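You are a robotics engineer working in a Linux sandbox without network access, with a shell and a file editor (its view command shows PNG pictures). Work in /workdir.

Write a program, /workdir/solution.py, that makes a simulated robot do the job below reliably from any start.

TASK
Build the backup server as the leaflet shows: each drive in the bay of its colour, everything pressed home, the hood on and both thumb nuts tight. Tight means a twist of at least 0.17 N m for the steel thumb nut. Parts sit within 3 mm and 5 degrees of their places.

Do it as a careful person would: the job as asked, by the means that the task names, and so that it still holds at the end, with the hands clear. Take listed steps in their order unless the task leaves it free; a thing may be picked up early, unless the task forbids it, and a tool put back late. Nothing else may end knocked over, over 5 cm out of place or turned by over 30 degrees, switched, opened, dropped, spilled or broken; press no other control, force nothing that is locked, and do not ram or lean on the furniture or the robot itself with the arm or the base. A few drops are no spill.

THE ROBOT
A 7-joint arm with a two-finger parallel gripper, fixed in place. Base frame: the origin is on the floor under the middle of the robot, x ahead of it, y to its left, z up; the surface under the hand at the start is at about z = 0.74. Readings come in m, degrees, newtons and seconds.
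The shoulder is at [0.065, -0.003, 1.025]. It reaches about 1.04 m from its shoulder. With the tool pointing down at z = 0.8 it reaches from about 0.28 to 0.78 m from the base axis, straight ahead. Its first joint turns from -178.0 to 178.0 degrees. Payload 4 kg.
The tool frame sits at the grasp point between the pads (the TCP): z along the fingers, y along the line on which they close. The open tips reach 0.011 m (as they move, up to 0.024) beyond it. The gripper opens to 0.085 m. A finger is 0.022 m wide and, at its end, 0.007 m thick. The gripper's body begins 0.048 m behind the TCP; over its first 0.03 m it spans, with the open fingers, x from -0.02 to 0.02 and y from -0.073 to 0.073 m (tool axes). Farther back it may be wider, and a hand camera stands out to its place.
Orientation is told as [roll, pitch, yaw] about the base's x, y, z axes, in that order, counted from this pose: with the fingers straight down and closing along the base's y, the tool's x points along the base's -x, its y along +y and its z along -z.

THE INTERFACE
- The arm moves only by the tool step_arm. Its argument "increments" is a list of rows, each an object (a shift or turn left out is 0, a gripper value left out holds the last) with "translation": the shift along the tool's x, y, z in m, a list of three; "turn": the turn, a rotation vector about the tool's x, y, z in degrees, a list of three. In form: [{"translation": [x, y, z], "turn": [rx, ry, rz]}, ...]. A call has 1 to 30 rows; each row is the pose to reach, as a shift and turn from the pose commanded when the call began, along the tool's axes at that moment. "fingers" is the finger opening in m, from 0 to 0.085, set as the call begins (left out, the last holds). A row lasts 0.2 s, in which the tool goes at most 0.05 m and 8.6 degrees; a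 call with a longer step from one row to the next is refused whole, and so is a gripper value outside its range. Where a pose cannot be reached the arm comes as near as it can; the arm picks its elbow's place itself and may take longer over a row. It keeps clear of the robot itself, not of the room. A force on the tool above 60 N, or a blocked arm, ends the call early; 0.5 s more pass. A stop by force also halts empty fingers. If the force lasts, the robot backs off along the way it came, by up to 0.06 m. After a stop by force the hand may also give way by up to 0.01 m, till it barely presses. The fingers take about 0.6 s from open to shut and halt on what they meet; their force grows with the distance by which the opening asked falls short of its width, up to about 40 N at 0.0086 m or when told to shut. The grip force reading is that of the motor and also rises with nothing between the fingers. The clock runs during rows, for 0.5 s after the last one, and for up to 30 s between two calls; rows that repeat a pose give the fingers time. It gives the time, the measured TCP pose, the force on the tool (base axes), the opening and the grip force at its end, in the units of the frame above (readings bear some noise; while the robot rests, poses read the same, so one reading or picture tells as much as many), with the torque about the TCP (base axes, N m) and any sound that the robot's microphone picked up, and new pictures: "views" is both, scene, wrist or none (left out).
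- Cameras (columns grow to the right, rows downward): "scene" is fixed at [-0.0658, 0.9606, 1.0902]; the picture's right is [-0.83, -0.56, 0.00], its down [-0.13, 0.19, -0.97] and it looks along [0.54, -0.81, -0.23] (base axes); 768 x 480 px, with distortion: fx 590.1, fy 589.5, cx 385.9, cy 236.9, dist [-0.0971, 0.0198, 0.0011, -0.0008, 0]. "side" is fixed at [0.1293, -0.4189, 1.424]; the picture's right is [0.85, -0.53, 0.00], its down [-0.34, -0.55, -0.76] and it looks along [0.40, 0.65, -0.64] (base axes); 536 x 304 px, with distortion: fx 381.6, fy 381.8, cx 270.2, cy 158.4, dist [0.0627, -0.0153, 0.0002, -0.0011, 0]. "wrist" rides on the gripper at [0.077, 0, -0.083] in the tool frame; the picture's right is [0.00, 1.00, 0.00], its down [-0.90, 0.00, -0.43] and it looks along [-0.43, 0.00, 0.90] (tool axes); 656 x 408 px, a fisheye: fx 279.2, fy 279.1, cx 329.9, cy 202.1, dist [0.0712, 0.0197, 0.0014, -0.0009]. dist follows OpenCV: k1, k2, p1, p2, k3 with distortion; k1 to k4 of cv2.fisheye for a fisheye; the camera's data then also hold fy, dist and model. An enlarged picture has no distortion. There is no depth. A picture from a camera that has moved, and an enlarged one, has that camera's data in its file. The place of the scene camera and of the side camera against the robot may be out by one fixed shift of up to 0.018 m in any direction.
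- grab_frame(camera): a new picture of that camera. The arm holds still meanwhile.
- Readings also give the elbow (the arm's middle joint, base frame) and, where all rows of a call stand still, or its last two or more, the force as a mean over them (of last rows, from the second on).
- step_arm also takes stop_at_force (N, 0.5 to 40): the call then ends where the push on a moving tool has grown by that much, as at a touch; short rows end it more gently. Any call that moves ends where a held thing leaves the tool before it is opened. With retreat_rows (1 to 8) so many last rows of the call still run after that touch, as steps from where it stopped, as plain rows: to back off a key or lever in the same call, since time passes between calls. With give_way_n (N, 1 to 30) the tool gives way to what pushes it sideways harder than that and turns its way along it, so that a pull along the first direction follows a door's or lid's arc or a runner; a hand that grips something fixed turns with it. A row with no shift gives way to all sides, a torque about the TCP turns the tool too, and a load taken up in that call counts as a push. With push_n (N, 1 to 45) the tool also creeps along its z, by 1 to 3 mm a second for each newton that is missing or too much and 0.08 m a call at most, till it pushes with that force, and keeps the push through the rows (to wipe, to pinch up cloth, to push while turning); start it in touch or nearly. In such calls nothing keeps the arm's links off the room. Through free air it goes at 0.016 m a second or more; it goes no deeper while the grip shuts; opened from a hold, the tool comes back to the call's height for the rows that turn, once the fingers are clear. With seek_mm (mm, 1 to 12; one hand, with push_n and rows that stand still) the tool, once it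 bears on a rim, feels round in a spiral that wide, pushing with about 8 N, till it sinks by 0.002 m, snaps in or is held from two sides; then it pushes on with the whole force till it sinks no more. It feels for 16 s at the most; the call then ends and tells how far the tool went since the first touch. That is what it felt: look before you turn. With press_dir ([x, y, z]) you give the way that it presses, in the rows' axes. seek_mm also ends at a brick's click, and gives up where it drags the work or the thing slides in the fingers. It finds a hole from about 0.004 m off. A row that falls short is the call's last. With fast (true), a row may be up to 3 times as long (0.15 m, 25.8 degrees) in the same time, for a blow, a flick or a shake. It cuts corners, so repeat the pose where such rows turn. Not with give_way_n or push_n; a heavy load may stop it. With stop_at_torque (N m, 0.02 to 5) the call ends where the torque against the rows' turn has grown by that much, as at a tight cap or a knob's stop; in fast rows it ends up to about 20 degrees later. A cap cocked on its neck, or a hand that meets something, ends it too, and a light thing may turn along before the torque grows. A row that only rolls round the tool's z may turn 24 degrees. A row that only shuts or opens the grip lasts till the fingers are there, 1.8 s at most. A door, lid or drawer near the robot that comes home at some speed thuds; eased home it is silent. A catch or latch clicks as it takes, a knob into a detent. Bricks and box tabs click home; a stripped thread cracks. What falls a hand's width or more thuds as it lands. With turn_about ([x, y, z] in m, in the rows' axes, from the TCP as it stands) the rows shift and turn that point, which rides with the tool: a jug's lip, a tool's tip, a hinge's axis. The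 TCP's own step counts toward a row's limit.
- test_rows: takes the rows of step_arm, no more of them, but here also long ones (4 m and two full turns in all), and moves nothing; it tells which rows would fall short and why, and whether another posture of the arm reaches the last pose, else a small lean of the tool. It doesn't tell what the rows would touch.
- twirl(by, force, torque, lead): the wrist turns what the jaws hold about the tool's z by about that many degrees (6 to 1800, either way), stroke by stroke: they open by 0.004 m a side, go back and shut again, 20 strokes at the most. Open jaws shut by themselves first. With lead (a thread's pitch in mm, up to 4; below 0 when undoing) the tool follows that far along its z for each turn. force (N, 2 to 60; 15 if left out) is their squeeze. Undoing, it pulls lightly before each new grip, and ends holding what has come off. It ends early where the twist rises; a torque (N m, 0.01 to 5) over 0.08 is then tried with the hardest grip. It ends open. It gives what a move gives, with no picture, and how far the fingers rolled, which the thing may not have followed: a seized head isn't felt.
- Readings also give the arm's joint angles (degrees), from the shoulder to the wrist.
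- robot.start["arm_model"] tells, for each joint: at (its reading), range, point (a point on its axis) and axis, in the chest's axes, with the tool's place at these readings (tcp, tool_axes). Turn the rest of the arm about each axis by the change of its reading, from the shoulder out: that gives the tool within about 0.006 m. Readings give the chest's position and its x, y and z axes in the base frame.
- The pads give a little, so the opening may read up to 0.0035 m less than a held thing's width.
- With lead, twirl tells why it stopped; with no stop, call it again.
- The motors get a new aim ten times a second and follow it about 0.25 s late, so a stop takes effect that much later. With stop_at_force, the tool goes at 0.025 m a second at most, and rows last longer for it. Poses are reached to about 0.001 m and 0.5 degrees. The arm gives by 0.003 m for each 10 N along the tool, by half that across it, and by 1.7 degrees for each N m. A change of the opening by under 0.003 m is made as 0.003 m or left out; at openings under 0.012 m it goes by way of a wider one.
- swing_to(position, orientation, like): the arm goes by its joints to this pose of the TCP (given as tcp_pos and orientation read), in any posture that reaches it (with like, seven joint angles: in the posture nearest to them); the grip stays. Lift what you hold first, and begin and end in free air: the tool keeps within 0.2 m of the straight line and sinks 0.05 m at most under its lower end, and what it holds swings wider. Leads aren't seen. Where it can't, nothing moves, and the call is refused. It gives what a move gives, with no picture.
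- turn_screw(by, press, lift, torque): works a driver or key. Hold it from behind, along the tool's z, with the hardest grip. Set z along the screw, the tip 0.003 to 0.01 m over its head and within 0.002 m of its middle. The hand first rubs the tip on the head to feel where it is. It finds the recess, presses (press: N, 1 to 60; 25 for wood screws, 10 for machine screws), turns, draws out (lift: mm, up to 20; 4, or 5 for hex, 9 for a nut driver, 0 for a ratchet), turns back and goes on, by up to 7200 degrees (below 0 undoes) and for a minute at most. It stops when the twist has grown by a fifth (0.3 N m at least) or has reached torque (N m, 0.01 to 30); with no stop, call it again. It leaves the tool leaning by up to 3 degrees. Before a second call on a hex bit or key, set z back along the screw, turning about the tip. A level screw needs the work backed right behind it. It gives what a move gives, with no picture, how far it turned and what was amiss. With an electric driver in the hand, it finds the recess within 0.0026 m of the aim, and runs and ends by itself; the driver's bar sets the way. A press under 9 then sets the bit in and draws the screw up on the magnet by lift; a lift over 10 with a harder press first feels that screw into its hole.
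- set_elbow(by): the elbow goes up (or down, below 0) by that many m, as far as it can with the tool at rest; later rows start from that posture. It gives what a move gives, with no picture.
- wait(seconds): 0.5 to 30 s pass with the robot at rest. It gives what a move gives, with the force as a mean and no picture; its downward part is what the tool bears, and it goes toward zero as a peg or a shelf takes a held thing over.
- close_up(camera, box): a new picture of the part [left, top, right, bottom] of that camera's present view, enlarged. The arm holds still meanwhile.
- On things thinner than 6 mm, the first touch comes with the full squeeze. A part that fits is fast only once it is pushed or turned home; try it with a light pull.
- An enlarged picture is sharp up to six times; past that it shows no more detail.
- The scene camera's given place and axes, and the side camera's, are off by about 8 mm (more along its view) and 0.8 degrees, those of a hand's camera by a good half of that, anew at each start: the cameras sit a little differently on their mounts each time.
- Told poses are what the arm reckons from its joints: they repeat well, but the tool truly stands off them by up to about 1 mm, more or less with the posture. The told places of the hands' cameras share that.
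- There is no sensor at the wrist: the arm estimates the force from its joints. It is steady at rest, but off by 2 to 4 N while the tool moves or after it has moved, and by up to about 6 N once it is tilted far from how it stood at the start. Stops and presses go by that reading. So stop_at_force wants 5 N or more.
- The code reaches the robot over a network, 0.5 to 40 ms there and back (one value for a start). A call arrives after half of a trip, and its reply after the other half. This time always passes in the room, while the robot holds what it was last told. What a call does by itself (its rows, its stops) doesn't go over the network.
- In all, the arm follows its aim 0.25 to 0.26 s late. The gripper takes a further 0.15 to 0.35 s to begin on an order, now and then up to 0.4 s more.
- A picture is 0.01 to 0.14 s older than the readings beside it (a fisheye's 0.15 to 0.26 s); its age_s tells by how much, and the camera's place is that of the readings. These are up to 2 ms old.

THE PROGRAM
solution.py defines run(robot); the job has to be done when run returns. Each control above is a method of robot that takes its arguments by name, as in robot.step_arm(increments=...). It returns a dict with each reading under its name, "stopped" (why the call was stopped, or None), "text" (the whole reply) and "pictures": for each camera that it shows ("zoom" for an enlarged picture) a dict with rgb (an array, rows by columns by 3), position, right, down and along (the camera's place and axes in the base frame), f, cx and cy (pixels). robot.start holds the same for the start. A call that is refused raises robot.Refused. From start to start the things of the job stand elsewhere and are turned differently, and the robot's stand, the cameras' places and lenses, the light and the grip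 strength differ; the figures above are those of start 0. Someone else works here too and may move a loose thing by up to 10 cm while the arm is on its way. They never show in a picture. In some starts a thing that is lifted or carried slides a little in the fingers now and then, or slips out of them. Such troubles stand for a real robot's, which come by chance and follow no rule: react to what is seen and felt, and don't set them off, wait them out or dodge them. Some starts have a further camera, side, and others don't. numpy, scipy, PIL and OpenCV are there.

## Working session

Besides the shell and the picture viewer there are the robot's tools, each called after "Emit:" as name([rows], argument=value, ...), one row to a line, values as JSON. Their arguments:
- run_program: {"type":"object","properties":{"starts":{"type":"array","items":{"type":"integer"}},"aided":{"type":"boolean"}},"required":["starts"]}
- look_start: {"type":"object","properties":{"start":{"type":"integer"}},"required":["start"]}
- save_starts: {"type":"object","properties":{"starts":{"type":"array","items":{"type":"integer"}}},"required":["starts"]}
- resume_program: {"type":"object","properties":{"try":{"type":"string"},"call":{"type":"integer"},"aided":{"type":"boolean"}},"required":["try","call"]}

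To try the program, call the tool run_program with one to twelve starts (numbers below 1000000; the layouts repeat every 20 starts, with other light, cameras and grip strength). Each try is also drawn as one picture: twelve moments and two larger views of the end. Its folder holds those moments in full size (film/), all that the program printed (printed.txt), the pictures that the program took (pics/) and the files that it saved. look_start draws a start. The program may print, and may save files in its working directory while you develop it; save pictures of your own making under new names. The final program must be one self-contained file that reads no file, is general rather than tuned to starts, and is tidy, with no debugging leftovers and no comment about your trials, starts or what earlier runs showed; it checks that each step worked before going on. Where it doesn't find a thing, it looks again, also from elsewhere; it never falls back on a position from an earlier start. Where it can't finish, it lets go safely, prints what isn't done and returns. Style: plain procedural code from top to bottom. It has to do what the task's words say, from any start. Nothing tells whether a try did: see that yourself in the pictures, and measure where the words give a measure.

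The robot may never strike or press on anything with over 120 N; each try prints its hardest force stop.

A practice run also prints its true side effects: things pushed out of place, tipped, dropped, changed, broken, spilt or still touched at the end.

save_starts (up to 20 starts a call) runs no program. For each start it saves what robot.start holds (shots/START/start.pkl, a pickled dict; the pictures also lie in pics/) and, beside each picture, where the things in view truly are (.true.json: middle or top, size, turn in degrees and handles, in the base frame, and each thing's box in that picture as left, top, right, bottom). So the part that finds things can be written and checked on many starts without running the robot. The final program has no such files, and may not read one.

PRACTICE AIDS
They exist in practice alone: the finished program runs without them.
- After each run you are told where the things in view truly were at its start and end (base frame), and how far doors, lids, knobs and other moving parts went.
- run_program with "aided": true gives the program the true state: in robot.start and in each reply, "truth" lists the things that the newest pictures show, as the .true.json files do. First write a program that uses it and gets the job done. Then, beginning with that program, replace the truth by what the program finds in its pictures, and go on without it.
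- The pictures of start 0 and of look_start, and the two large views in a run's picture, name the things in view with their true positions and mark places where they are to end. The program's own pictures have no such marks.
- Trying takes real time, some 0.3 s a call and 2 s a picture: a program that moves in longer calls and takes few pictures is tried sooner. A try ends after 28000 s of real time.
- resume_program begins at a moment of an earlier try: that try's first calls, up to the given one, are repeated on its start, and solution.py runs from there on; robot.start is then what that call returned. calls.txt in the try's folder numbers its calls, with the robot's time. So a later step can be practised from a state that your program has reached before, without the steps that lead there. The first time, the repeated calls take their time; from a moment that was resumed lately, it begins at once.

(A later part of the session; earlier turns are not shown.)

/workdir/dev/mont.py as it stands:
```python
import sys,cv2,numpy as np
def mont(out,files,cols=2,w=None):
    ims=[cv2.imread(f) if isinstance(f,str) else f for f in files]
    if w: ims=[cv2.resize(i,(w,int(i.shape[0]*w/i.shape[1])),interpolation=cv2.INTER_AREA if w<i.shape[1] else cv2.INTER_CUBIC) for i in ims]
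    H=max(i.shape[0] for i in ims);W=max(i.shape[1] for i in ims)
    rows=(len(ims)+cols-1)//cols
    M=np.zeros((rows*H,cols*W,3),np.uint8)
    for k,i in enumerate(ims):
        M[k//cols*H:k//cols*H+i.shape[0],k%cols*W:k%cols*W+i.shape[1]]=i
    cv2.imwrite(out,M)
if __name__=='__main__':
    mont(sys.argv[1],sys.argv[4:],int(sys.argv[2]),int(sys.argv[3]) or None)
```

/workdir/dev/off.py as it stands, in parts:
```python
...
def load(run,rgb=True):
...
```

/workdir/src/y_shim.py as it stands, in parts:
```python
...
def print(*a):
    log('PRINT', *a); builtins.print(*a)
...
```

Emit:
run_program(starts=[23,24,26,30,31,34,36,37,25,29], aided=true)

```text
start 23: the program ran to its end; ended at 104 s after 74 calls; force stops 0; side effects: none; picture: runs/017_start23/film.png
truly, at the start (base frame, m): cooling fan middle [0.402, 0.122, 0.778], turned 36.0 degrees; dust filter middle [0.45, -0.035, 0.785], turned -90.0 degrees; clear server hood middle [0.615, 0.546, 0.825], turned -175.0 degrees; memory module middle [0.435, 0.45, 0.763], turned -90.0 degrees; memory module middle [0.385, 0.45, 0.763], turned -90.0 degrees; heat sink middle [0.427, 0.524, 0.764], turned -101.0 degrees; boot stick middle [0.45, -0.105, 0.77], turned -90.0 degrees; red disk drive middle [0.595, 0.003, 0.798], turned -90.0 degrees; orange disk drive middle [0.595, -0.138, 0.798], turned -90.0 degrees; yellow disk drive middle [0.595, -0.091, 0.798], turned -90.0 degrees; green disk drive middle [0.595, 0.05, 0.798], turned -90.0 degrees; blue disk drive middle [0.595, -0.044, 0.798], turned -90.0 degrees; steel thumb nut middle [0.33, 0.365, 0.747], turned -170.0 degrees; steel thumb nut middle [0.446, 0.201, 0.755], turned -43.0 degrees
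truly, at the end (base frame, m): cooling fan middle [0.402, 0.122, 0.778], turned 36.0 degrees; dust filter middle [0.45, -0.035, 0.785], turned -90.0 degrees; clear server hood middle [0.615, 0.546, 0.825], turned -175.0 degrees; memory module middle [0.435, 0.45, 0.763], turned -90.0 degrees; memory module middle [0.385, 0.45, 0.763], turned -90.0 degrees; heat sink middle [0.427, 0.524, 0.764], turned -101.0 degrees; boot stick middle [0.45, -0.105, 0.77], turned -90.0 degrees; red disk drive middle [0.595, 0.003, 0.798], turned -90.0 degrees; orange disk drive middle [0.595, -0.138, 0.798], turned -90.0 degrees; yellow disk drive middle [0.595, -0.091, 0.798], turned -90.0 degrees; green disk drive middle [0.595, 0.05, 0.798], turned -90.0 degrees; blue disk drive middle [0.595, -0.044, 0.798], turned -90.0 degrees; steel thumb nut middle [0.33, 0.365, 0.747], turned -170.0 degrees; steel thumb nut middle [0.446, 0.201, 0.755], turned -43.0 degrees; server base middle [0.56, 0.23, 0.823], turned -90.0 degrees; blue work board middle [0.51, 0.23, 0.753], turned -90.0 degrees

start 24: the program ran to its end; ended at 115 s after 74 calls; force stops 0; side effects: none; picture: runs/017_start24/film.png
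truly, at the start (base frame, m): cooling fan middle [0.389, 0.172, 0.778], turned 161.0 degrees; dust filter middle [0.45, 0.015, 0.785], turned -90.0 degrees; clear server hood middle [0.58, 0.563, 0.825], turned -90.0 degrees; memory module middle [0.435, 0.5, 0.763], turned -90.0 degrees; memory module middle [0.385, 0.5, 0.763], turned -90.0 degrees; heat sink middle [0.456, 0.603, 0.764], turned -101.0 degrees; boot stick middle [0.45, -0.055, 0.77], turned -90.0 degrees; red disk drive middle [0.595, 0.053, 0.798], turned -90.0 degrees; orange disk drive middle [0.595, -0.088, 0.798], turned -90.0 degrees; yellow disk drive middle [0.595, -0.041, 0.798], turned -90.0 degrees; green disk drive middle [0.595, 0.1, 0.798], turned -90.0 degrees; blue disk drive middle [0.595, 0.006, 0.798], turned -90.0 degrees; steel thumb nut middle [0.332, 0.534, 0.747], turned -25.0 degrees; steel thumb nut middle [0.507, 0.061, 0.755], turned 44.0 degrees; server base middle [0.56, 0.28, 0.823], turned -90.0 degrees; blue work board middle [0.51, 0.28, 0.753], turned -90.0 degrees
truly, at the end (base frame, m): cooling fan middle [0.389, 0.172, 0.778], turned 161.0 degrees; dust filter middle [0.45, 0.015, 0.785], turned -90.0 degrees; clear server hood middle [0.58, 0.563, 0.825], turned -90.0 degrees; memory module middle [0.435, 0.5, 0.763], turned -90.0 degrees; memory module middle [0.385, 0.5, 0.763], turned -90.0 degrees; heat sink middle [0.456, 0.603, 0.764], turned -101.0 degrees; boot stick middle [0.45, -0.055, 0.77], turned -90.0 degrees; red disk drive middle [0.595, 0.053, 0.798], turned -90.0 degrees; orange disk drive middle [0.595, -0.088, 0.798], turned -90.0 degrees; yellow disk drive middle [0.595, -0.041, 0.798], turned -90.0 degrees; green disk drive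 middle [0.595, 0.1, 0.798], turned -90.0 degrees; blue disk drive middle [0.595, 0.006, 0.798], turned -90.0 degrees; steel thumb nut middle [0.332, 0.534, 0.747], turned -25.0 degrees; steel thumb nut middle [0.507, 0.061, 0.755], turned 44.0 degrees; server base middle [0.56, 0.28, 0.823], turned -90.0 degrees; blue work board middle [0.51, 0.28, 0.753], turned -90.0 degrees

start 26: the program ran to its end; ended at 107 s after 74 calls; force stops 0; side effects: none; picture: runs/017_start26/film.png
truly, at the start (base frame, m): cooling fan middle [0.46, 0.093, 0.778], turned 164.0 degrees; dust filter middle [0.5, -0.035, 0.785], turned -90.0 degrees; clear server hood middle [0.584, 0.538, 0.825], turned 88.0 degrees; memory module middle [0.485, 0.45, 0.763], turned -90.0 degrees; memory module middle [0.435, 0.45, 0.763], turned -90.0 degrees; heat sink middle [0.47, 0.56, 0.764], turned -90.0 degrees; boot stick middle [0.5, -0.105, 0.77], turned -90.0 degrees; red disk drive middle [0.645, 0.003, 0.798], turned -90.0 degrees; orange disk drive middle [0.645, -0.138, 0.798], turned -90.0 degrees; yellow disk drive middle [0.645, -0.091, 0.798], turned -90.0 degrees; green disk drive middle [0.645, 0.05, 0.798], turned -90.0 degrees; blue disk drive middle [0.645, -0.044, 0.798], turned -90.0 degrees; steel thumb nut middle [0.384, 0.187, 0.749], turned 154.0 degrees; steel thumb nut middle [0.442, 0.229, 0.755], turned -80.0 degrees
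truly, at the end (base frame, m): cooling fan middle [0.46, 0.093, 0.778], turned 164.0 degrees; dust filter middle [0.5, -0.035, 0.785], turned -90.0 degrees; clear server hood middle [0.584, 0.538, 0.825], turned 88.0 degrees; memory module middle [0.485, 0.45, 0.763], turned -90.0 degrees; memory module middle [0.435, 0.45, 0.763], turned -90.0 degrees; heat sink middle [0.47, 0.56, 0.764], turned -90.0 degrees; boot stick middle [0.5, -0.105, 0.77], turned -90.0 degrees; red disk drive middle [0.645, 0.003, 0.798], turned -90.0 degrees; orange disk drive middle [0.645, -0.138, 0.798], turned -90.0 degrees; yellow disk drive middle [0.645, -0.091, 0.798], turned -90.0 degrees; green disk drive middle [0.645, 0.05, 0.798], turned -90.0 degrees; blue disk drive middle [0.645, -0.044, 0.798], turned -90.0 degrees; steel thumb nut middle [0.384, 0.187, 0.749], turned 154.0 degrees; steel thumb nut middle [0.442, 0.229, 0.755], turned -80.0 degrees; blue work board middle [0.56, 0.23, 0.753], turned -90.0 degrees; server base middle [0.61, 0.23, 0.823], turned -90.0 degrees

start 30: the program ran to its end; ended at 108 s after 74 calls; force stops 0; side effects: none; picture: runs/017_start30/film.png
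truly, at the start (base frame, m): cooling fan middle [0.537, -0.105, 0.778], turned -84.0 degrees; dust filter middle [0.55, -0.135, 0.785], turned -90.0 degrees; clear server hood middle [0.68, 0.413, 0.825], turned -90.0 degrees; memory module middle [0.535, 0.35, 0.763], turned -90.0 degrees; memory module middle [0.485, 0.35, 0.763], turned -90.0 degrees; heat sink middle [0.532, 0.269, 0.764], turned -91.0 degrees; boot stick middle [0.55, -0.205, 0.77], turned -90.0 degrees; red disk drive middle [0.695, -0.097, 0.798], turned -90.0 degrees; orange disk drive middle [0.695, -0.238, 0.798], turned -90.0 degrees; yellow disk drive middle [0.695, -0.191, 0.798], turned -90.0 degrees; green disk drive middle [0.695, -0.05, 0.798], turned -90.0 degrees; blue disk drive middle [0.695, -0.144, 0.798], turned -90.0 degrees; steel thumb nut middle [0.435, 0.013, 0.749], turned -121.0 degrees; steel thumb nut middle [0.507, 0.116, 0.755], turned 143.0 degrees; blue work board middle [0.61, 0.13, 0.753], turned -90.0 degrees; server base middle [0.66, 0.13, 0.823], turned -90.0 degrees
truly, at the end (base frame, m): cooling fan middle [0.537, -0.105, 0.778], turned -84.0 degrees; dust filter middle [0.55, -0.135, 0.785], turned -90.0 degrees; clear server hood middle [0.68, 0.413, 0.825], turned -90.0 degrees; memory module middle [0.535, 0.35, 0.763], turned -90.0 degrees; memory module middle [0.485, 0.35, 0.763], turned -90.0 degrees; heat sink middle [0.532, 0.269, 0.764], turned -91.0 degrees; boot stick middle [0.55, -0.205, 0.77], turned -90.0 degrees; red disk drive middle [0.695, -0.097, 0.798], turned -90.0 degrees; orange disk drive middle [0.695, -0.238, 0.798], turned -90.0 degrees; yellow disk drive middle [0.695, -0.191, 0.798], turned -90.0 degrees; green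 disk drive middle [0.695, -0.05, 0.798], turned -90.0 degrees; blue disk drive middle [0.695, -0.144, 0.798], turned -90.0 degrees; steel thumb nut middle [0.435, 0.013, 0.749], turned -121.0 degrees; steel thumb nut middle [0.507, 0.116, 0.755], turned 143.0 degrees; server base middle [0.66, 0.13, 0.823], turned -90.0 degrees; blue work board middle [0.61, 0.13, 0.753], turned -90.0 degrees

start 31: the program ran to its end; ended at 106 s after 74 calls; force stops 0; side effects: none; picture: runs/017_start31/film.png
truly, at the start (base frame, m): cooling fan middle [0.55, -0.07, 0.778], turned -90.0 degrees; dust filter middle [0.55, -0.135, 0.785], turned -90.0 degrees; clear server hood middle [0.68, 0.413, 0.825], turned -90.0 degrees; memory module middle [0.535, 0.35, 0.763], turned -90.0 degrees; memory module middle [0.485, 0.35, 0.763], turned -90.0 degrees; heat sink middle [0.519, 0.427, 0.764], turned 113.0 degrees; boot stick middle [0.55, -0.205, 0.77], turned -90.0 degrees; red disk drive middle [0.695, -0.097, 0.798], turned -90.0 degrees; orange disk drive middle [0.695, -0.238, 0.798], turned -90.0 degrees; yellow disk drive middle [0.695, -0.191, 0.798], turned -90.0 degrees; green disk drive middle [0.695, -0.05, 0.798], turned -90.0 degrees; blue disk drive middle [0.695, -0.144, 0.798], turned -90.0 degrees; steel thumb nut middle [0.43, 0.208, 0.751], turned 100.0 degrees; steel thumb nut middle [0.522, 0.061, 0.755], turned 89.0 degrees; blue work board middle [0.61, 0.13, 0.753], turned -90.0 degrees; server base middle [0.66, 0.13, 0.823], turned -90.0 degrees
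truly, at the end (base frame, m): cooling fan middle [0.55, -0.07, 0.778], turned -90.0 degrees; dust filter middle [0.55, -0.135, 0.785], turned -90.0 degrees; clear server hood middle [0.68, 0.413, 0.825], turned -90.0 degrees; memory module middle [0.535, 0.35, 0.763], turned -90.0 degrees; memory module middle [0.485, 0.35, 0.763], turned -90.0 degrees; heat sink middle [0.519, 0.427, 0.764], turned 113.0 degrees; boot stick middle [0.55, -0.205, 0.77], turned -90.0 degrees; red disk drive middle [0.695, -0.097, 0.798], turned -90.0 degrees; orange disk drive middle [0.695, -0.238, 0.798], turned -90.0 degrees; yellow disk drive middle [0.695, -0.191, 0.798], turned -90.0 degrees; green disk drive middle [0.695, -0.05, 0.798], turned -90.0 degrees; blue disk drive middle [0.695, -0.144, 0.798], turned -90.0 degrees; steel thumb nut middle [0.43, 0.208, 0.751], turned 100.0 degrees; steel thumb nut middle [0.522, 0.061, 0.755], turned 89.0 degrees; blue work board middle [0.61, 0.13, 0.753], turned -90.0 degrees; server base middle [0.66, 0.13, 0.823], turned -90.0 degrees

start 34: the program ran to its end; ended at 105 s after 74 calls; force stops 0; side effects: none; picture: runs/017_start34/film.png
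truly, at the start (base frame, m): cooling fan middle [0.529, 0.001, 0.778], turned 94.0 degrees; dust filter middle [0.55, -0.035, 0.785], turned -90.0 degrees; clear server hood middle [0.68, 0.513, 0.825], turned -90.0 degrees; memory module middle [0.535, 0.45, 0.763], turned -90.0 degrees; memory module middle [0.485, 0.45, 0.763], turned -90.0 degrees; heat sink middle [0.538, 0.538, 0.764], turned 37.0 degrees; boot stick middle [0.55, -0.105, 0.77], turned -90.0 degrees; red disk drive middle [0.695, 0.003, 0.798], turned -90.0 degrees; orange disk drive middle [0.695, -0.138, 0.798], turned -90.0 degrees; yellow disk drive middle [0.695, -0.091, 0.798], turned -90.0 degrees; green disk drive middle [0.695, 0.05, 0.798], turned -90.0 degrees; blue disk drive middle [0.695, -0.044, 0.798], turned -90.0 degrees; steel thumb nut middle [0.465, 0.341, 0.755], turned -151.0 degrees; steel thumb nut middle [0.491, 0.138, 0.755], turned 82.0 degrees
truly, at the end (base frame, m): cooling fan middle [0.529, 0.001, 0.778], turned 94.0 degrees; dust filter middle [0.55, -0.035, 0.785], turned -90.0 degrees; clear server hood middle [0.68, 0.513, 0.825], turned -90.0 degrees; memory module middle [0.535, 0.45, 0.763], turned -90.0 degrees; memory module middle [0.485, 0.45, 0.763], turned -90.0 degrees; heat sink middle [0.538, 0.538, 0.764], turned 37.0 degrees; boot stick middle [0.55, -0.105, 0.77], turned -90.0 degrees; red disk drive middle [0.695, 0.003, 0.798], turned -90.0 degrees; orange disk drive middle [0.695, -0.138, 0.798], turned -90.0 degrees; yellow disk drive middle [0.695, -0.091, 0.798], turned -90.0 degrees; green disk drive middle [0.695, 0.05, 0.798], turned -90.0 degrees; blue disk drive middle [0.695, -0.044, 0.798], turned -90.0 degrees; steel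 thumb nut middle [0.465, 0.341, 0.755], turned -151.0 degrees; steel thumb nut middle [0.491, 0.138, 0.755], turned 82.0 degrees; blue work board middle [0.61, 0.23, 0.753], turned -90.0 degrees; server base middle [0.66, 0.23, 0.823], turned -90.0 degrees

start 36: the program ran to its end; ended at 110 s after 74 calls; force stops 0; side effects: none; picture: runs/017_start36/film.png
truly, at the start (base frame, m): cooling fan middle [0.387, 0.29, 0.778], turned 42.0 degrees; dust filter middle [0.4, 0.065, 0.785], turned -90.0 degrees; clear server hood middle [0.577, 0.667, 0.825], turned 167.0 degrees; memory module middle [0.385, 0.55, 0.763], turned -90.0 degrees; memory module middle [0.335, 0.55, 0.763], turned -90.0 degrees; heat sink middle [0.354, 0.632, 0.764], turned -80.0 degrees; boot stick middle [0.4, -0.005, 0.77], turned -90.0 degrees; red disk drive middle [0.545, 0.103, 0.798], turned -90.0 degrees; orange disk drive middle [0.545, -0.038, 0.798], turned -90.0 degrees; yellow disk drive middle [0.545, 0.009, 0.798], turned -90.0 degrees; green disk drive middle [0.545, 0.15, 0.798], turned -90.0 degrees; blue disk drive middle [0.545, 0.056, 0.798], turned -90.0 degrees; steel thumb nut middle [0.287, 0.375, 0.751], turned -65.0 degrees; steel thumb nut middle [0.331, 0.135, 0.755], turned -62.0 degrees; blue work board middle [0.46, 0.33, 0.753], turned -90.0 degrees; server base middle [0.51, 0.33, 0.823], turned -90.0 degrees
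truly, at the end (base frame, m): cooling fan middle [0.387, 0.29, 0.778], turned 42.0 degrees; dust filter middle [0.4, 0.065, 0.785], turned -90.0 degrees; clear server hood middle [0.577, 0.667, 0.825], turned 167.0 degrees; memory module middle [0.385, 0.55, 0.763], turned -90.0 degrees; memory module middle [0.335, 0.55, 0.763], turned -90.0 degrees; heat sink middle [0.354, 0.632, 0.764], turned -80.0 degrees; boot stick middle [0.4, -0.005, 0.77], turned -90.0 degrees; red disk drive middle [0.545, 0.103, 0.798], turned -90.0 degrees; orange disk drive middle [0.545, -0.038, 0.798], turned -90.0 degrees; yellow disk drive middle [0.545, 0.009, 0.798], turned -90.0 degrees; green disk drive middle [0.545, 0.15, 0.798], turned -90.0 degrees; blue disk drive middle [0.545, 0.056, 0.798], turned -90.0 degrees; steel thumb nut middle [0.287, 0.375, 0.751], turned -65.0 degrees; steel thumb nut middle [0.331, 0.135, 0.755], turned -62.0 degrees; server base middle [0.51, 0.33, 0.823], turned -90.0 degrees; teal recital t-shirt middle [0.639, 0.89, 0.775], its own corners (two of the hem, then the upper outer ends) [[0.558, 0.895, 0.742], [0.634, 0.913, 0.741], [0.655, 0.792, 0.741], [0.578, 0.963, 0.743]], the middle of its top edge [0.731, 0.838, 0.742], 17% lying open

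start 37: the program ran to its end; ended at 110 s after 74 calls; force stops 0; side effects: none; picture: runs/017_start37/film.png
truly, at the start (base frame, m): cooling fan middle [0.52, 0.067, 0.778], turned 171.0 degrees; dust filter middle [0.45, 0.015, 0.785], turned -90.0 degrees; clear server hood middle [0.58, 0.563, 0.825], turned -90.0 degrees; memory module middle [0.435, 0.5, 0.763], turned -90.0 degrees; memory module middle [0.385, 0.5, 0.763], turned -90.0 degrees; heat sink middle [0.421, 0.424, 0.764], turned 137.0 degrees; boot stick middle [0.45, -0.055, 0.77], turned -90.0 degrees; red disk drive middle [0.595, 0.053, 0.798], turned -90.0 degrees; orange disk drive middle [0.595, -0.088, 0.798], turned -90.0 degrees; yellow disk drive middle [0.595, -0.041, 0.798], turned -90.0 degrees; green disk drive middle [0.595, 0.1, 0.798], turned -90.0 degrees; blue disk drive middle [0.595, 0.006, 0.798], turned -90.0 degrees; steel thumb nut middle [0.335, 0.274, 0.749], turned -50.0 degrees; steel thumb nut middle [0.388, 0.161, 0.755], turned -132.0 degrees; blue work board middle [0.51, 0.28, 0.753], turned -90.0 degrees; server base middle [0.56, 0.28, 0.823], turned -90.0 degrees
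truly, at the end (base frame, m): cooling fan middle [0.52, 0.067, 0.778], turned 171.0 degrees; dust filter middle [0.45, 0.015, 0.785], turned -90.0 degrees; clear server hood middle [0.58, 0.563, 0.825], turned -90.0 degrees; memory module middle [0.435, 0.5, 0.763], turned -90.0 degrees; memory module middle [0.385, 0.5, 0.763], turned -90.0 degrees; heat sink middle [0.421, 0.424, 0.764], turned 137.0 degrees; boot stick middle [0.45, -0.055, 0.77], turned -90.0 degrees; red disk drive middle [0.595, 0.053, 0.798], turned -90.0 degrees; orange disk drive middle [0.595, -0.088, 0.798], turned -90.0 degrees; yellow disk drive middle [0.595, -0.041, 0.798], turned -90.0 degrees; green disk drive middle [0.595, 0.1, 0.798], turned -90.0 degrees; blue disk drive middle [0.595, 0.006, 0.798], turned -90.0 degrees; steel thumb nut middle [0.335, 0.274, 0.749], turned -50.0 degrees; steel thumb nut middle [0.388, 0.161, 0.755], turned -132.0 degrees; server base middle [0.56, 0.28, 0.823], turned -90.0 degrees; blue work board middle [0.51, 0.28, 0.753], turned -90.0 degrees

start 25: the program ran to its end; ended at 110 s after 74 calls; force stops 0; side effects: none; picture: runs/017_start25/film.png
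truly, at the start (base frame, m): cooling fan middle [0.505, 0.168, 0.778], turned 83.0 degrees; dust filter middle [0.45, 0.065, 0.785], turned -90.0 degrees; clear server hood middle [0.58, 0.613, 0.825], turned -90.0 degrees; memory module middle [0.435, 0.55, 0.763], turned -90.0 degrees; memory module middle [0.385, 0.55, 0.763], turned -90.0 degrees; heat sink middle [0.423, 0.45, 0.764], turned 75.0 degrees; boot stick middle [0.45, -0.005, 0.77], turned -90.0 degrees; red disk drive middle [0.595, 0.103, 0.798], turned -90.0 degrees; orange disk drive middle [0.595, -0.038, 0.798], turned -90.0 degrees; yellow disk drive middle [0.595, 0.009, 0.798], turned -90.0 degrees; green disk drive middle [0.595, 0.15, 0.798], turned -90.0 degrees; blue disk drive middle [0.595, 0.056, 0.798], turned -90.0 degrees; steel thumb nut middle [0.335, 0.277, 0.749], turned 149.0 degrees; steel thumb nut middle [0.411, 0.248, 0.755], turned 38.0 degrees; duster middle [0.727, -0.192, 0.756], its own corners [[0.853, -0.113, 0.741], [0.766, -0.173, 0.74], [0.664, -0.259, 0.741], [0.79, -0.229, 0.758]], 27% lying open
truly, at the end (base frame, m): cooling fan middle [0.505, 0.168, 0.778], turned 83.0 degrees; dust filter middle [0.45, 0.065, 0.785], turned -90.0 degrees; clear server hood middle [0.551, 0.605, 0.825], turned -89.0 degrees; memory module middle [0.435, 0.55, 0.763], turned -90.0 degrees; memory module middle [0.385, 0.55, 0.763], turned -90.0 degrees; heat sink middle [0.423, 0.45, 0.764], turned 75.0 degrees; boot stick middle [0.45, -0.005, 0.77], turned -90.0 degrees; red disk drive middle [0.595, 0.103, 0.798], turned -90.0 degrees; orange disk drive middle [0.595, -0.038, 0.798], turned -90.0 degrees; yellow disk drive middle [0.595, 0.009, 0.798], turned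 -90.0 degrees; green disk drive middle [0.595, 0.15, 0.798], turned -90.0 degrees; blue disk drive middle [0.595, 0.056, 0.798], turned -90.0 degrees; steel thumb nut middle [0.335, 0.277, 0.749], turned 149.0 degrees; steel thumb nut middle [0.411, 0.248, 0.755], turned 38.0 degrees; server base middle [0.56, 0.33, 0.823], turned -90.0 degrees; blue work board middle [0.51, 0.33, 0.753], turned -90.0 degrees

start 29: the program ran to its end; ended at 112 s after 74 calls; force stops 0; side effects: none; picture: runs/017_start29/film.png
truly, at the start (base frame, m): cooling fan middle [0.583, 0.172, 0.778], turned -163.0 degrees; dust filter middle [0.6, 0.015, 0.785], turned -90.0 degrees; clear server hood middle [0.74, 0.61, 0.825], turned -175.0 degrees; memory module middle [0.585, 0.5, 0.763], turned -90.0 degrees; memory module middle [0.535, 0.5, 0.763], turned -90.0 degrees; heat sink middle [0.57, 0.61, 0.764], turned -90.0 degrees; boot stick middle [0.6, -0.055, 0.77], turned -90.0 degrees; red disk drive middle [0.745, 0.053, 0.798], turned -90.0 degrees; orange disk drive middle [0.745, -0.088, 0.798], turned -90.0 degrees; yellow disk drive middle [0.745, -0.041, 0.798], turned -90.0 degrees; green disk drive middle [0.745, 0.1, 0.798], turned -90.0 degrees; blue disk drive middle [0.745, 0.006, 0.798], turned -90.0 degrees; steel thumb nut middle [0.52, 0.292, 0.755], turned 51.0 degrees; steel thumb nut middle [0.65, 0.051, 0.755], turned -36.0 degrees; blue work board middle [0.66, 0.28, 0.753], turned -90.0 degrees
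truly, at the end (base frame, m): cooling fan middle [0.583, 0.172, 0.778], turned -163.0 degrees; dust filter middle [0.6, 0.015, 0.785], turned -90.0 degrees; clear server hood middle [0.74, 0.61, 0.825], turned -175.0 degrees; memory module middle [0.585, 0.5, 0.763], turned -90.0 degrees; memory module middle [0.535, 0.5, 0.763], turned -90.0 degrees; heat sink middle [0.57, 0.61, 0.764], turned -90.0 degrees; boot stick middle [0.6, -0.055, 0.77], turned -90.0 degrees; red disk drive middle [0.745, 0.053, 0.798], turned -90.0 degrees; orange disk drive middle [0.745, -0.088, 0.798], turned -90.0 degrees; yellow disk drive middle [0.745, -0.041, 0.798], turned -90.0 degrees; green disk drive middle [0.745, 0.1, 0.798], turned -90.0 degrees; blue disk drive middle [0.745, 0.006, 0.798], turned -90.0 degrees; steel thumb nut middle [0.52, 0.292, 0.755], turned 51.0 degrees; steel thumb nut middle [0.65, 0.051, 0.755], turned -36.0 degrees; blue work board middle [0.66, 0.28, 0.753], turned -90.0 degrees; server base middle [0.71, 0.28, 0.823], turned -90.0 degrees
```

```bash
cd /workdir; for r in runs/017*; do echo $r $(grep -c PIC $r/log.txt) $(grep -c 'short\|stopped' $r/log.txt); grep -A1 '] base' $r/log.txt | head -1; done
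```

```text
runs/017_start23 36 0
[16 26s] base True [0.55954935 0.23068197 0.74874934] [ 0.00469058 -0.00326492 -0.01400659 -0.23080997 -0.12763039  0.14280841]
runs/017_start24 36 0
[16 27s] base True [0.55991871 0.27999933 0.7480379 ] [ 4.23228939e-03 -2.19597938e-05 -1.85603455e-03  2.49264838e-01
runs/017_start25 36 0
[16 25s] base True [0.55988509 0.33164118 0.74666519] [ 0.00216001  0.0004754  -0.00725687 -0.32018734 -0.04342454  0.05131704]
runs/017_start26 36 0
[16 25s] base True [0.60982969 0.23070439 0.74737944] [ 0.00189715 -0.00154229  0.00307966  0.50193159 -0.57238561  0.04951774]
runs/017_start29 36 0
[16 26s] base True [0.71008105 0.27959196 0.74869392] [ 1.24277126e-03 -1.45352738e-04 -8.46678190e-03 -6.04715076e-02
runs/017_start30 36 0
[16 27s] base True [0.66081798 0.13079098 0.74725379] [ 0.00109927 -0.00085385 -0.00206224 -0.79663144 -0.59438553  0.01801276]
runs/017_start31 36 0
[16 26s] base True [0.6596229  0.13024507 0.74735001] [ 0.00213885  0.00094982 -0.00839485 -0.25782691 -0.55428615  0.02223346]
runs/017_start34 36 0
[16 24s] base True [0.66000968 0.22954517 0.74804457] [ 0.00151166  0.00124089 -0.00670223  0.11286213  0.68253469  0.27666275]
runs/017_start36 36 0
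[16 26s] base True [0.50924049 0.33030611 0.74803027] [ 5.81723668e-04  3.83644362e-03  4.11053308e-05 -3.55495787e-01
runs/017_start37 36 0
[16 27s] base True [0.55918587 0.28036895 0.74829822] [ 0.00342072  0.00715697 -0.00742101  0.24023499 -0.27101523 -0.01419863]
```

```bash
cd /workdir; cat > dev/t3.py <<'EOF'
exec(open('/workdir/dev/off.py').read())
def which(v):
    c=np.array(v['args'][0])
    return min([t for t in v['truth'] if 'centre' in t],key=lambda t:np.linalg.norm(np.array(t['centre'][:2])-c[:2]))
ims=[]
for run in sorted(glob.glob('runs/017*')):
    V=load(run,False)
    for k in ('nut','fan','sink','memory'):
        vs=[v for v in V[14:] if k in which(v)['name']]
        for v in vs[:4 if k=='nut' else 2]:
            im=cv2.imread(v['file']); c=130 if k=='nut' else 40
            ims.append(cv2.resize(im[c:-c,c:-c],(196,196),interpolation=cv2.INTER_AREA))
mont('v/a.png',ims,10)
EOF
python3 dev/t3.py
```

```text
(no output)
```

View /workdir/v/a.png

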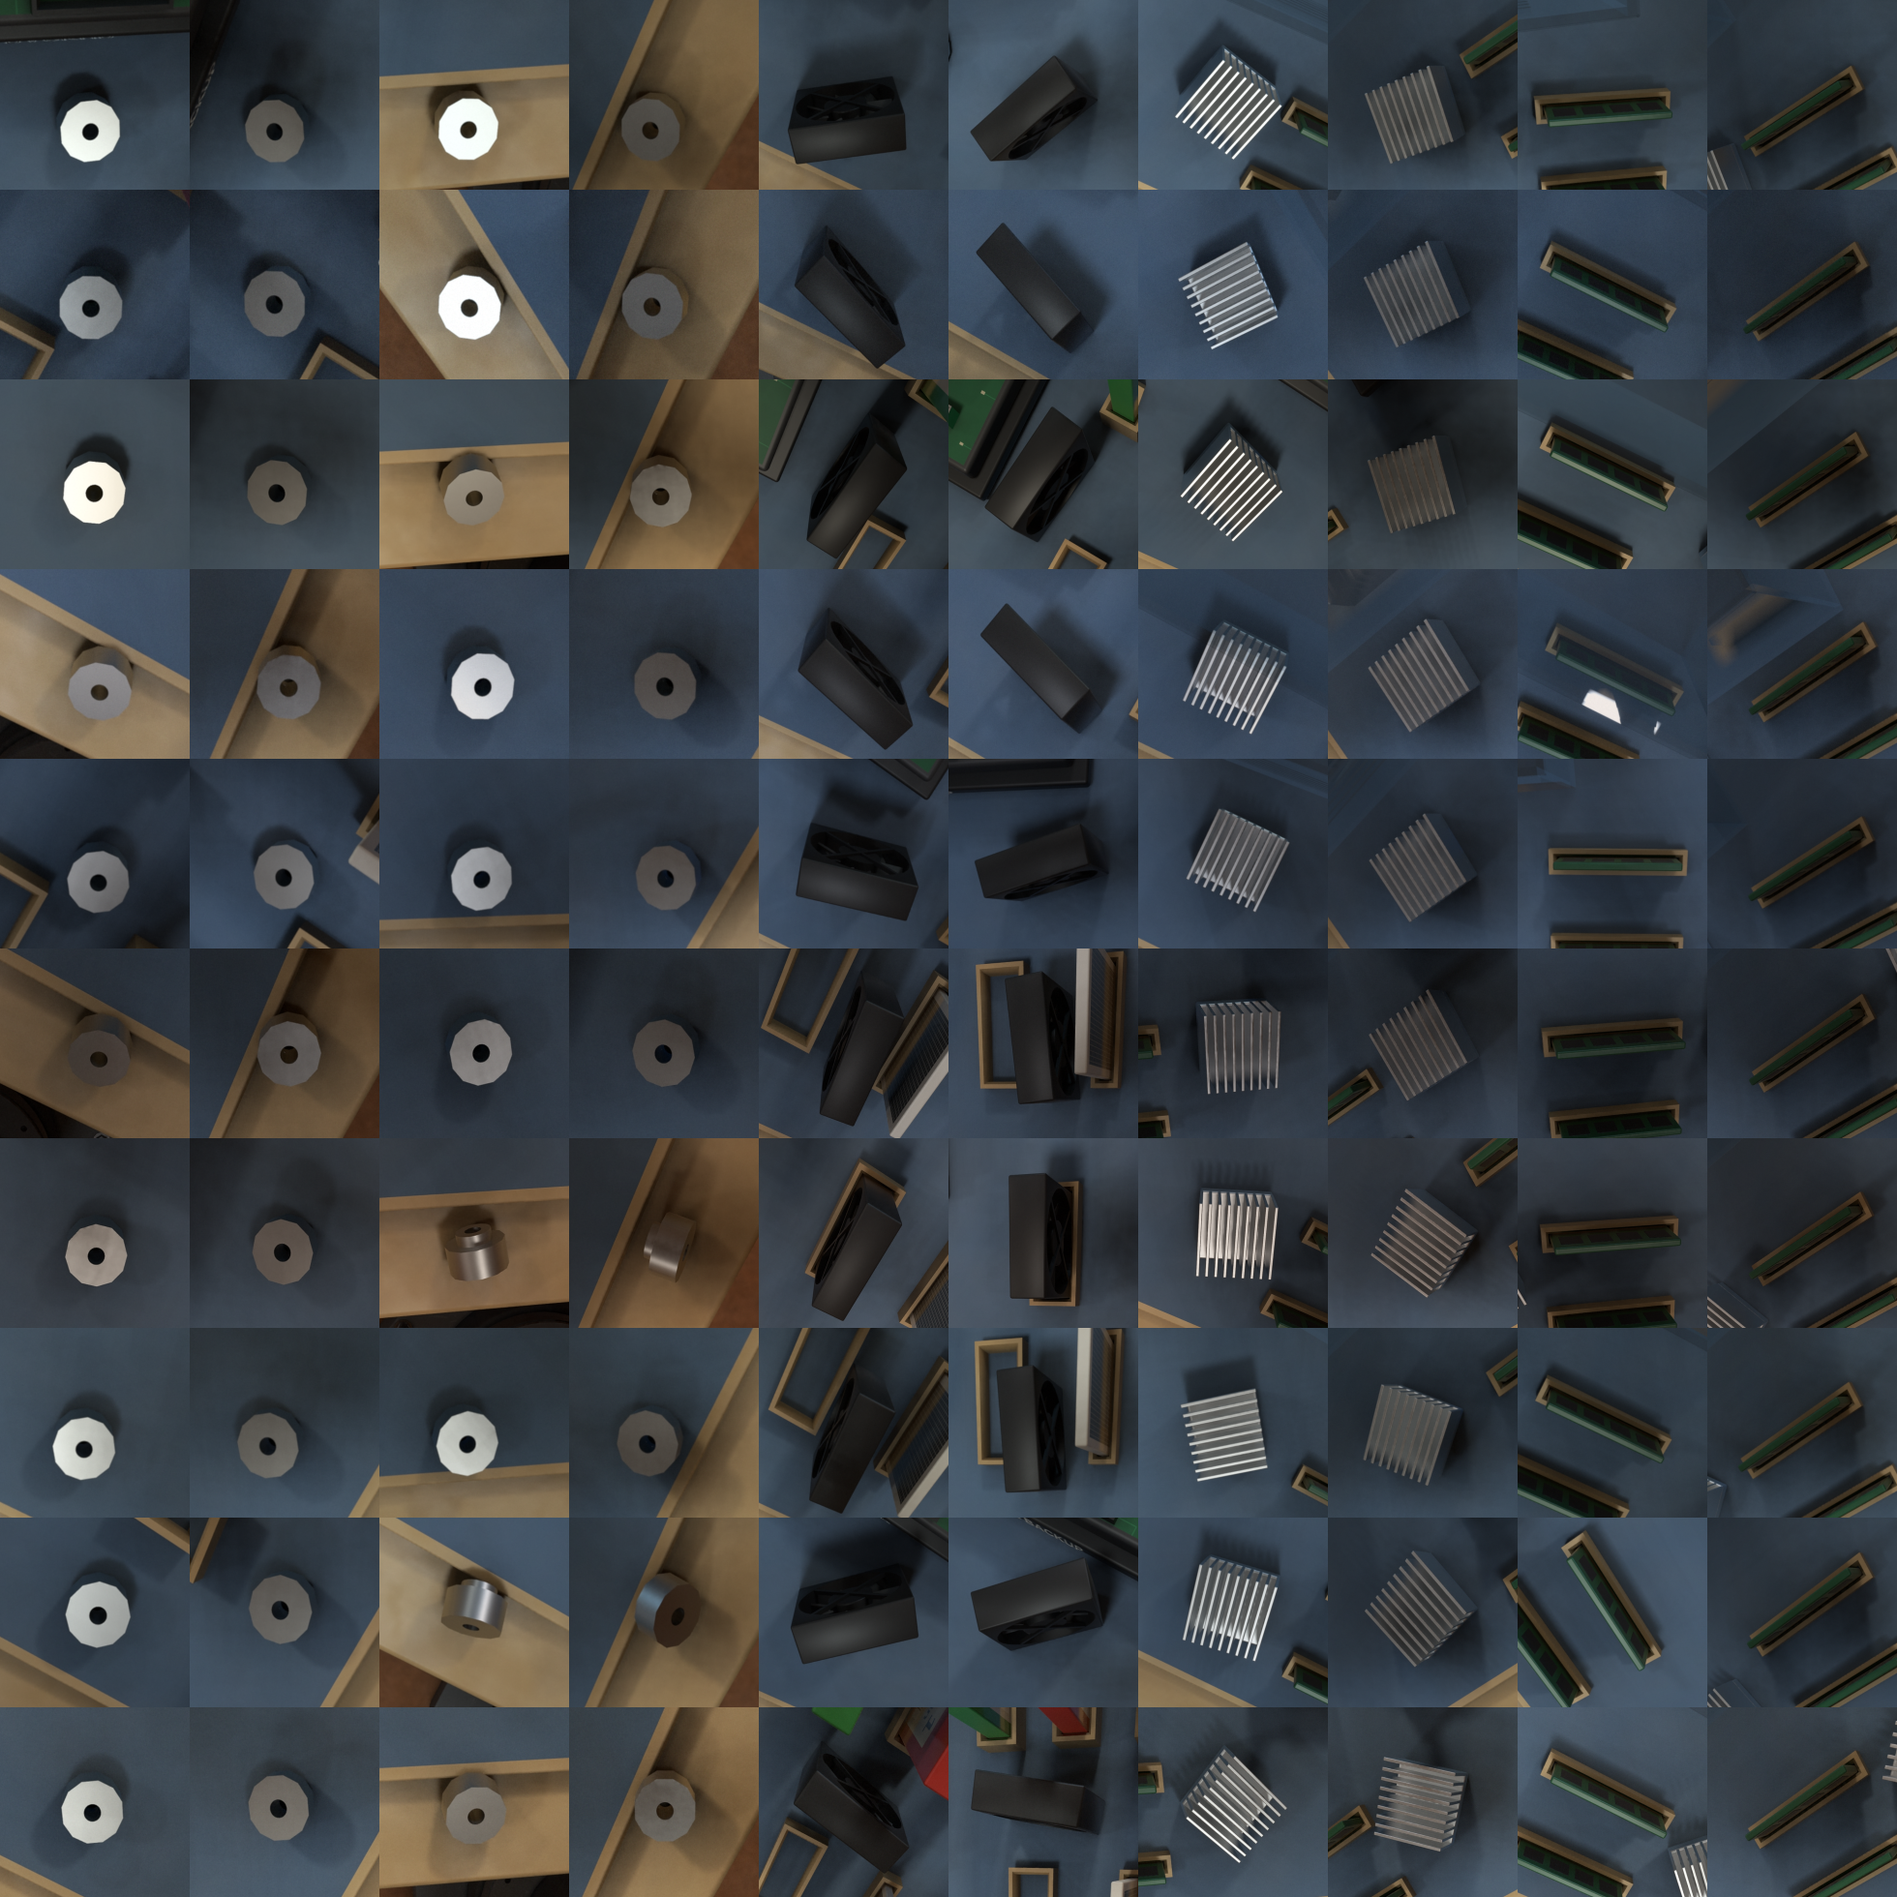

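```bash
cd /workdir; cat > dev/t4.py <<'EOF'
exec(open('/workdir/dev/off.py').read())
def which(v):
    c=np.array(v['args'][0])
    return min([t for t in v['truth'] if 'centre' in t],key=lambda t:np.linalg.norm(np.array(t['centre'][:2])-c[:2]))
ims=[]
for run in ['runs/017_start31','runs/017_start36']:
    V=load(run,False)
    for v in V[14:]:
        t=which(v)
        if 'nut' in t['name'] and t['tilt']>20:
            print(t, v['f'], np.linalg.norm(v['told'][:3,3]-t['centre']), v['state']['mount_error'])
            im=cv2.imread(v['file']); c=210
            ims.append(cv2.resize(np.clip(im[c:-c,c:-c]*1.5,0,255).astype(np.uint8),(472,472),interpolation=cv2.INTER_CUBIC))
mont('v/a.png',ims,4)
EOF
python3 dev/t4.py
```

```text
{'name': 'steel thumb nut', 'centre': [0.43, 0.208, 0.751], 'size': [0.024, 0.024, 0.015], 'yaw': 100.0, 'tilt': 90, 'foot_top_z': [0.735, 0.767]} 1435.3 0.28757984978089135 [ 0.00213885  0.00094982 -0.00839485 -0.25782691 -0.55428615  0.02223346]
{'name': 'steel thumb nut', 'centre': [0.43, 0.208, 0.751], 'size': [0.024, 0.024, 0.015], 'yaw': 100.0, 'tilt': 90, 'foot_top_z': [0.735, 0.767]} 1439.5 0.28848143787772557 [ 0.00213885  0.00094982 -0.00839485 -0.25782691 -0.55428615  0.02223346]
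{'name': 'steel thumb nut', 'centre': [0.287, 0.375, 0.751], 'size': [0.024, 0.024, 0.015], 'yaw': -65.0, 'tilt': 55, 'foot_top_z': [0.734, 0.768]} 1431.1 0.2874671111623033 [ 5.81723668e-04  3.83644362e-03  4.11053308e-05 -3.55495787e-01
 -8.68775616e-02  2.37159224e-02]
{'name': 'steel thumb nut', 'centre': [0.287, 0.375, 0.751], 'size': [0.024, 0.024, 0.015], 'yaw': -65.0, 'tilt': 55, 'foot_top_z': [0.734, 0.768]} 1429.7 0.2879658486695949 [ 5.81723668e-04  3.83644362e-03  4.11053308e-05 -3.55495787e-01
 -8.68775616e-02  2.37159224e-02]
```

View /workdir/v/a.png

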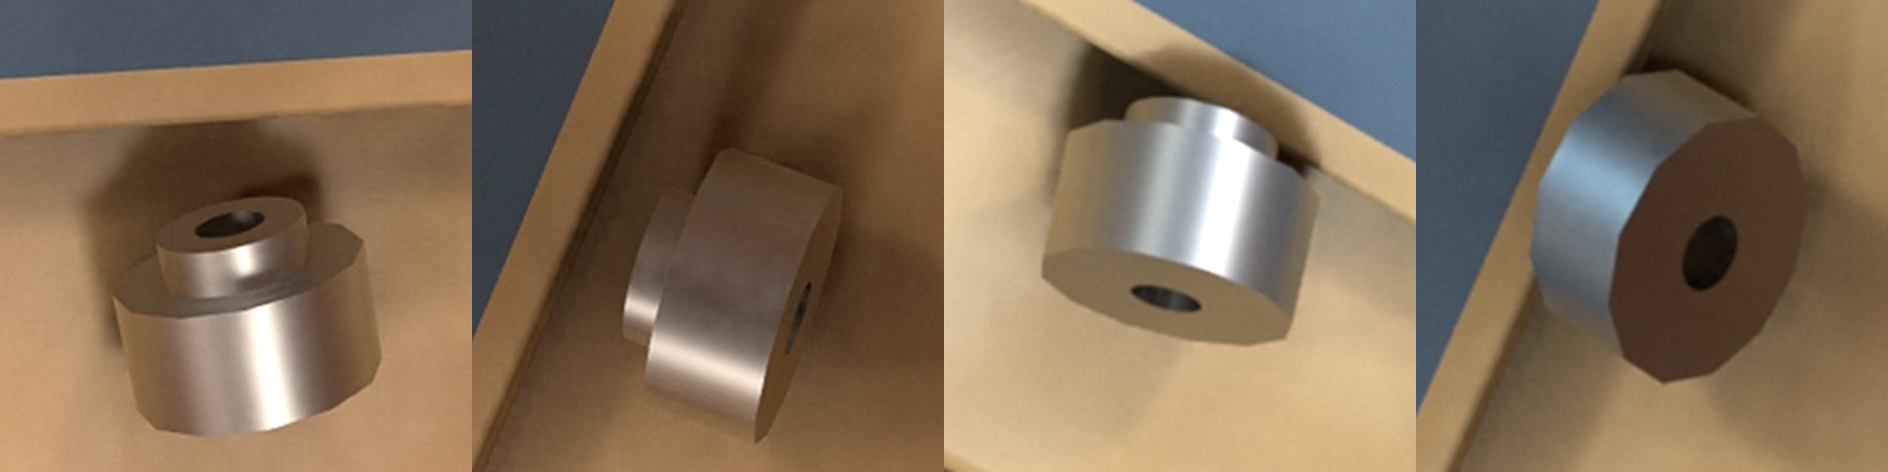

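```bash
cd /workdir; python3 - <<'EOF'
exec(open('/workdir/dev/off.py').read())
for run in sorted(glob.glob('runs/017*')):
    V=load(run,False)
    l=cv2.imread(run+'/pics/000_wrist.png'); j=json.load(open(run+'/pics/000_wrist.json'))
    print(run,l.shape,j['f'],{cv2.imread(v['file']).shape for v in V[::5]},[int(v['f']) for v in V[14:18]],V[20]['middle'], np.round(V[20]['told'][:3,3]-V[20]['args'][0],3))
EOF
```

```text
runs/017_start23 (408, 656, 3) 279.2 {(656, 656, 3)} [1439, 1439, 950, 1159] [327.4 554.6] [0.067 0.047 0.226]
runs/017_start24 (408, 656, 3) 279.2 {(656, 656, 3)} [1429, 1435, 950, 1158] [327.2 932.4] [0.082 0.054 0.27 ]
runs/017_start25 (408, 656, 3) 279.2 {(656, 656, 3)} [1428, 1439, 951, 1160] [331.5 553.2] [0.068 0.045 0.226]
runs/017_start26 (408, 656, 3) 279.2 {(656, 656, 3)} [1438, 1435, 965, 1159] [327.6 550.9] [0.068 0.045 0.225]
runs/017_start29 (408, 656, 3) 279.2 {(656, 656, 3)} [1435, 1435, 1209, 966] [321.4 932.1] [0.081 0.055 0.271]
runs/017_start30 (408, 656, 3) 279.2 {(656, 656, 3)} [1438, 1431, 951, 1158] [327.3 854.8] [0.067 0.046 0.226]
runs/017_start31 (408, 656, 3) 279.2 {(656, 656, 3)} [1433, 1435, 952, 1177] [337.7 854.5] [0.068 0.045 0.225]
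runs/017_start34 (408, 656, 3) 279.2 {(656, 656, 3)} [1439, 1435, 951, 1159] [327.3 858.7] [0.067 0.046 0.225]
runs/017_start36 (408, 656, 3) 279.2 {(656, 656, 3)} [1431, 1435, 951, 1160] [339.1 927.5] [0.081 0.055 0.271]
runs/017_start37 (408, 656, 3) 279.2 {(656, 656, 3)} [1435, 1439, 950, 1159] [337.7 854.5] [0.068 0.046 0.225]
```

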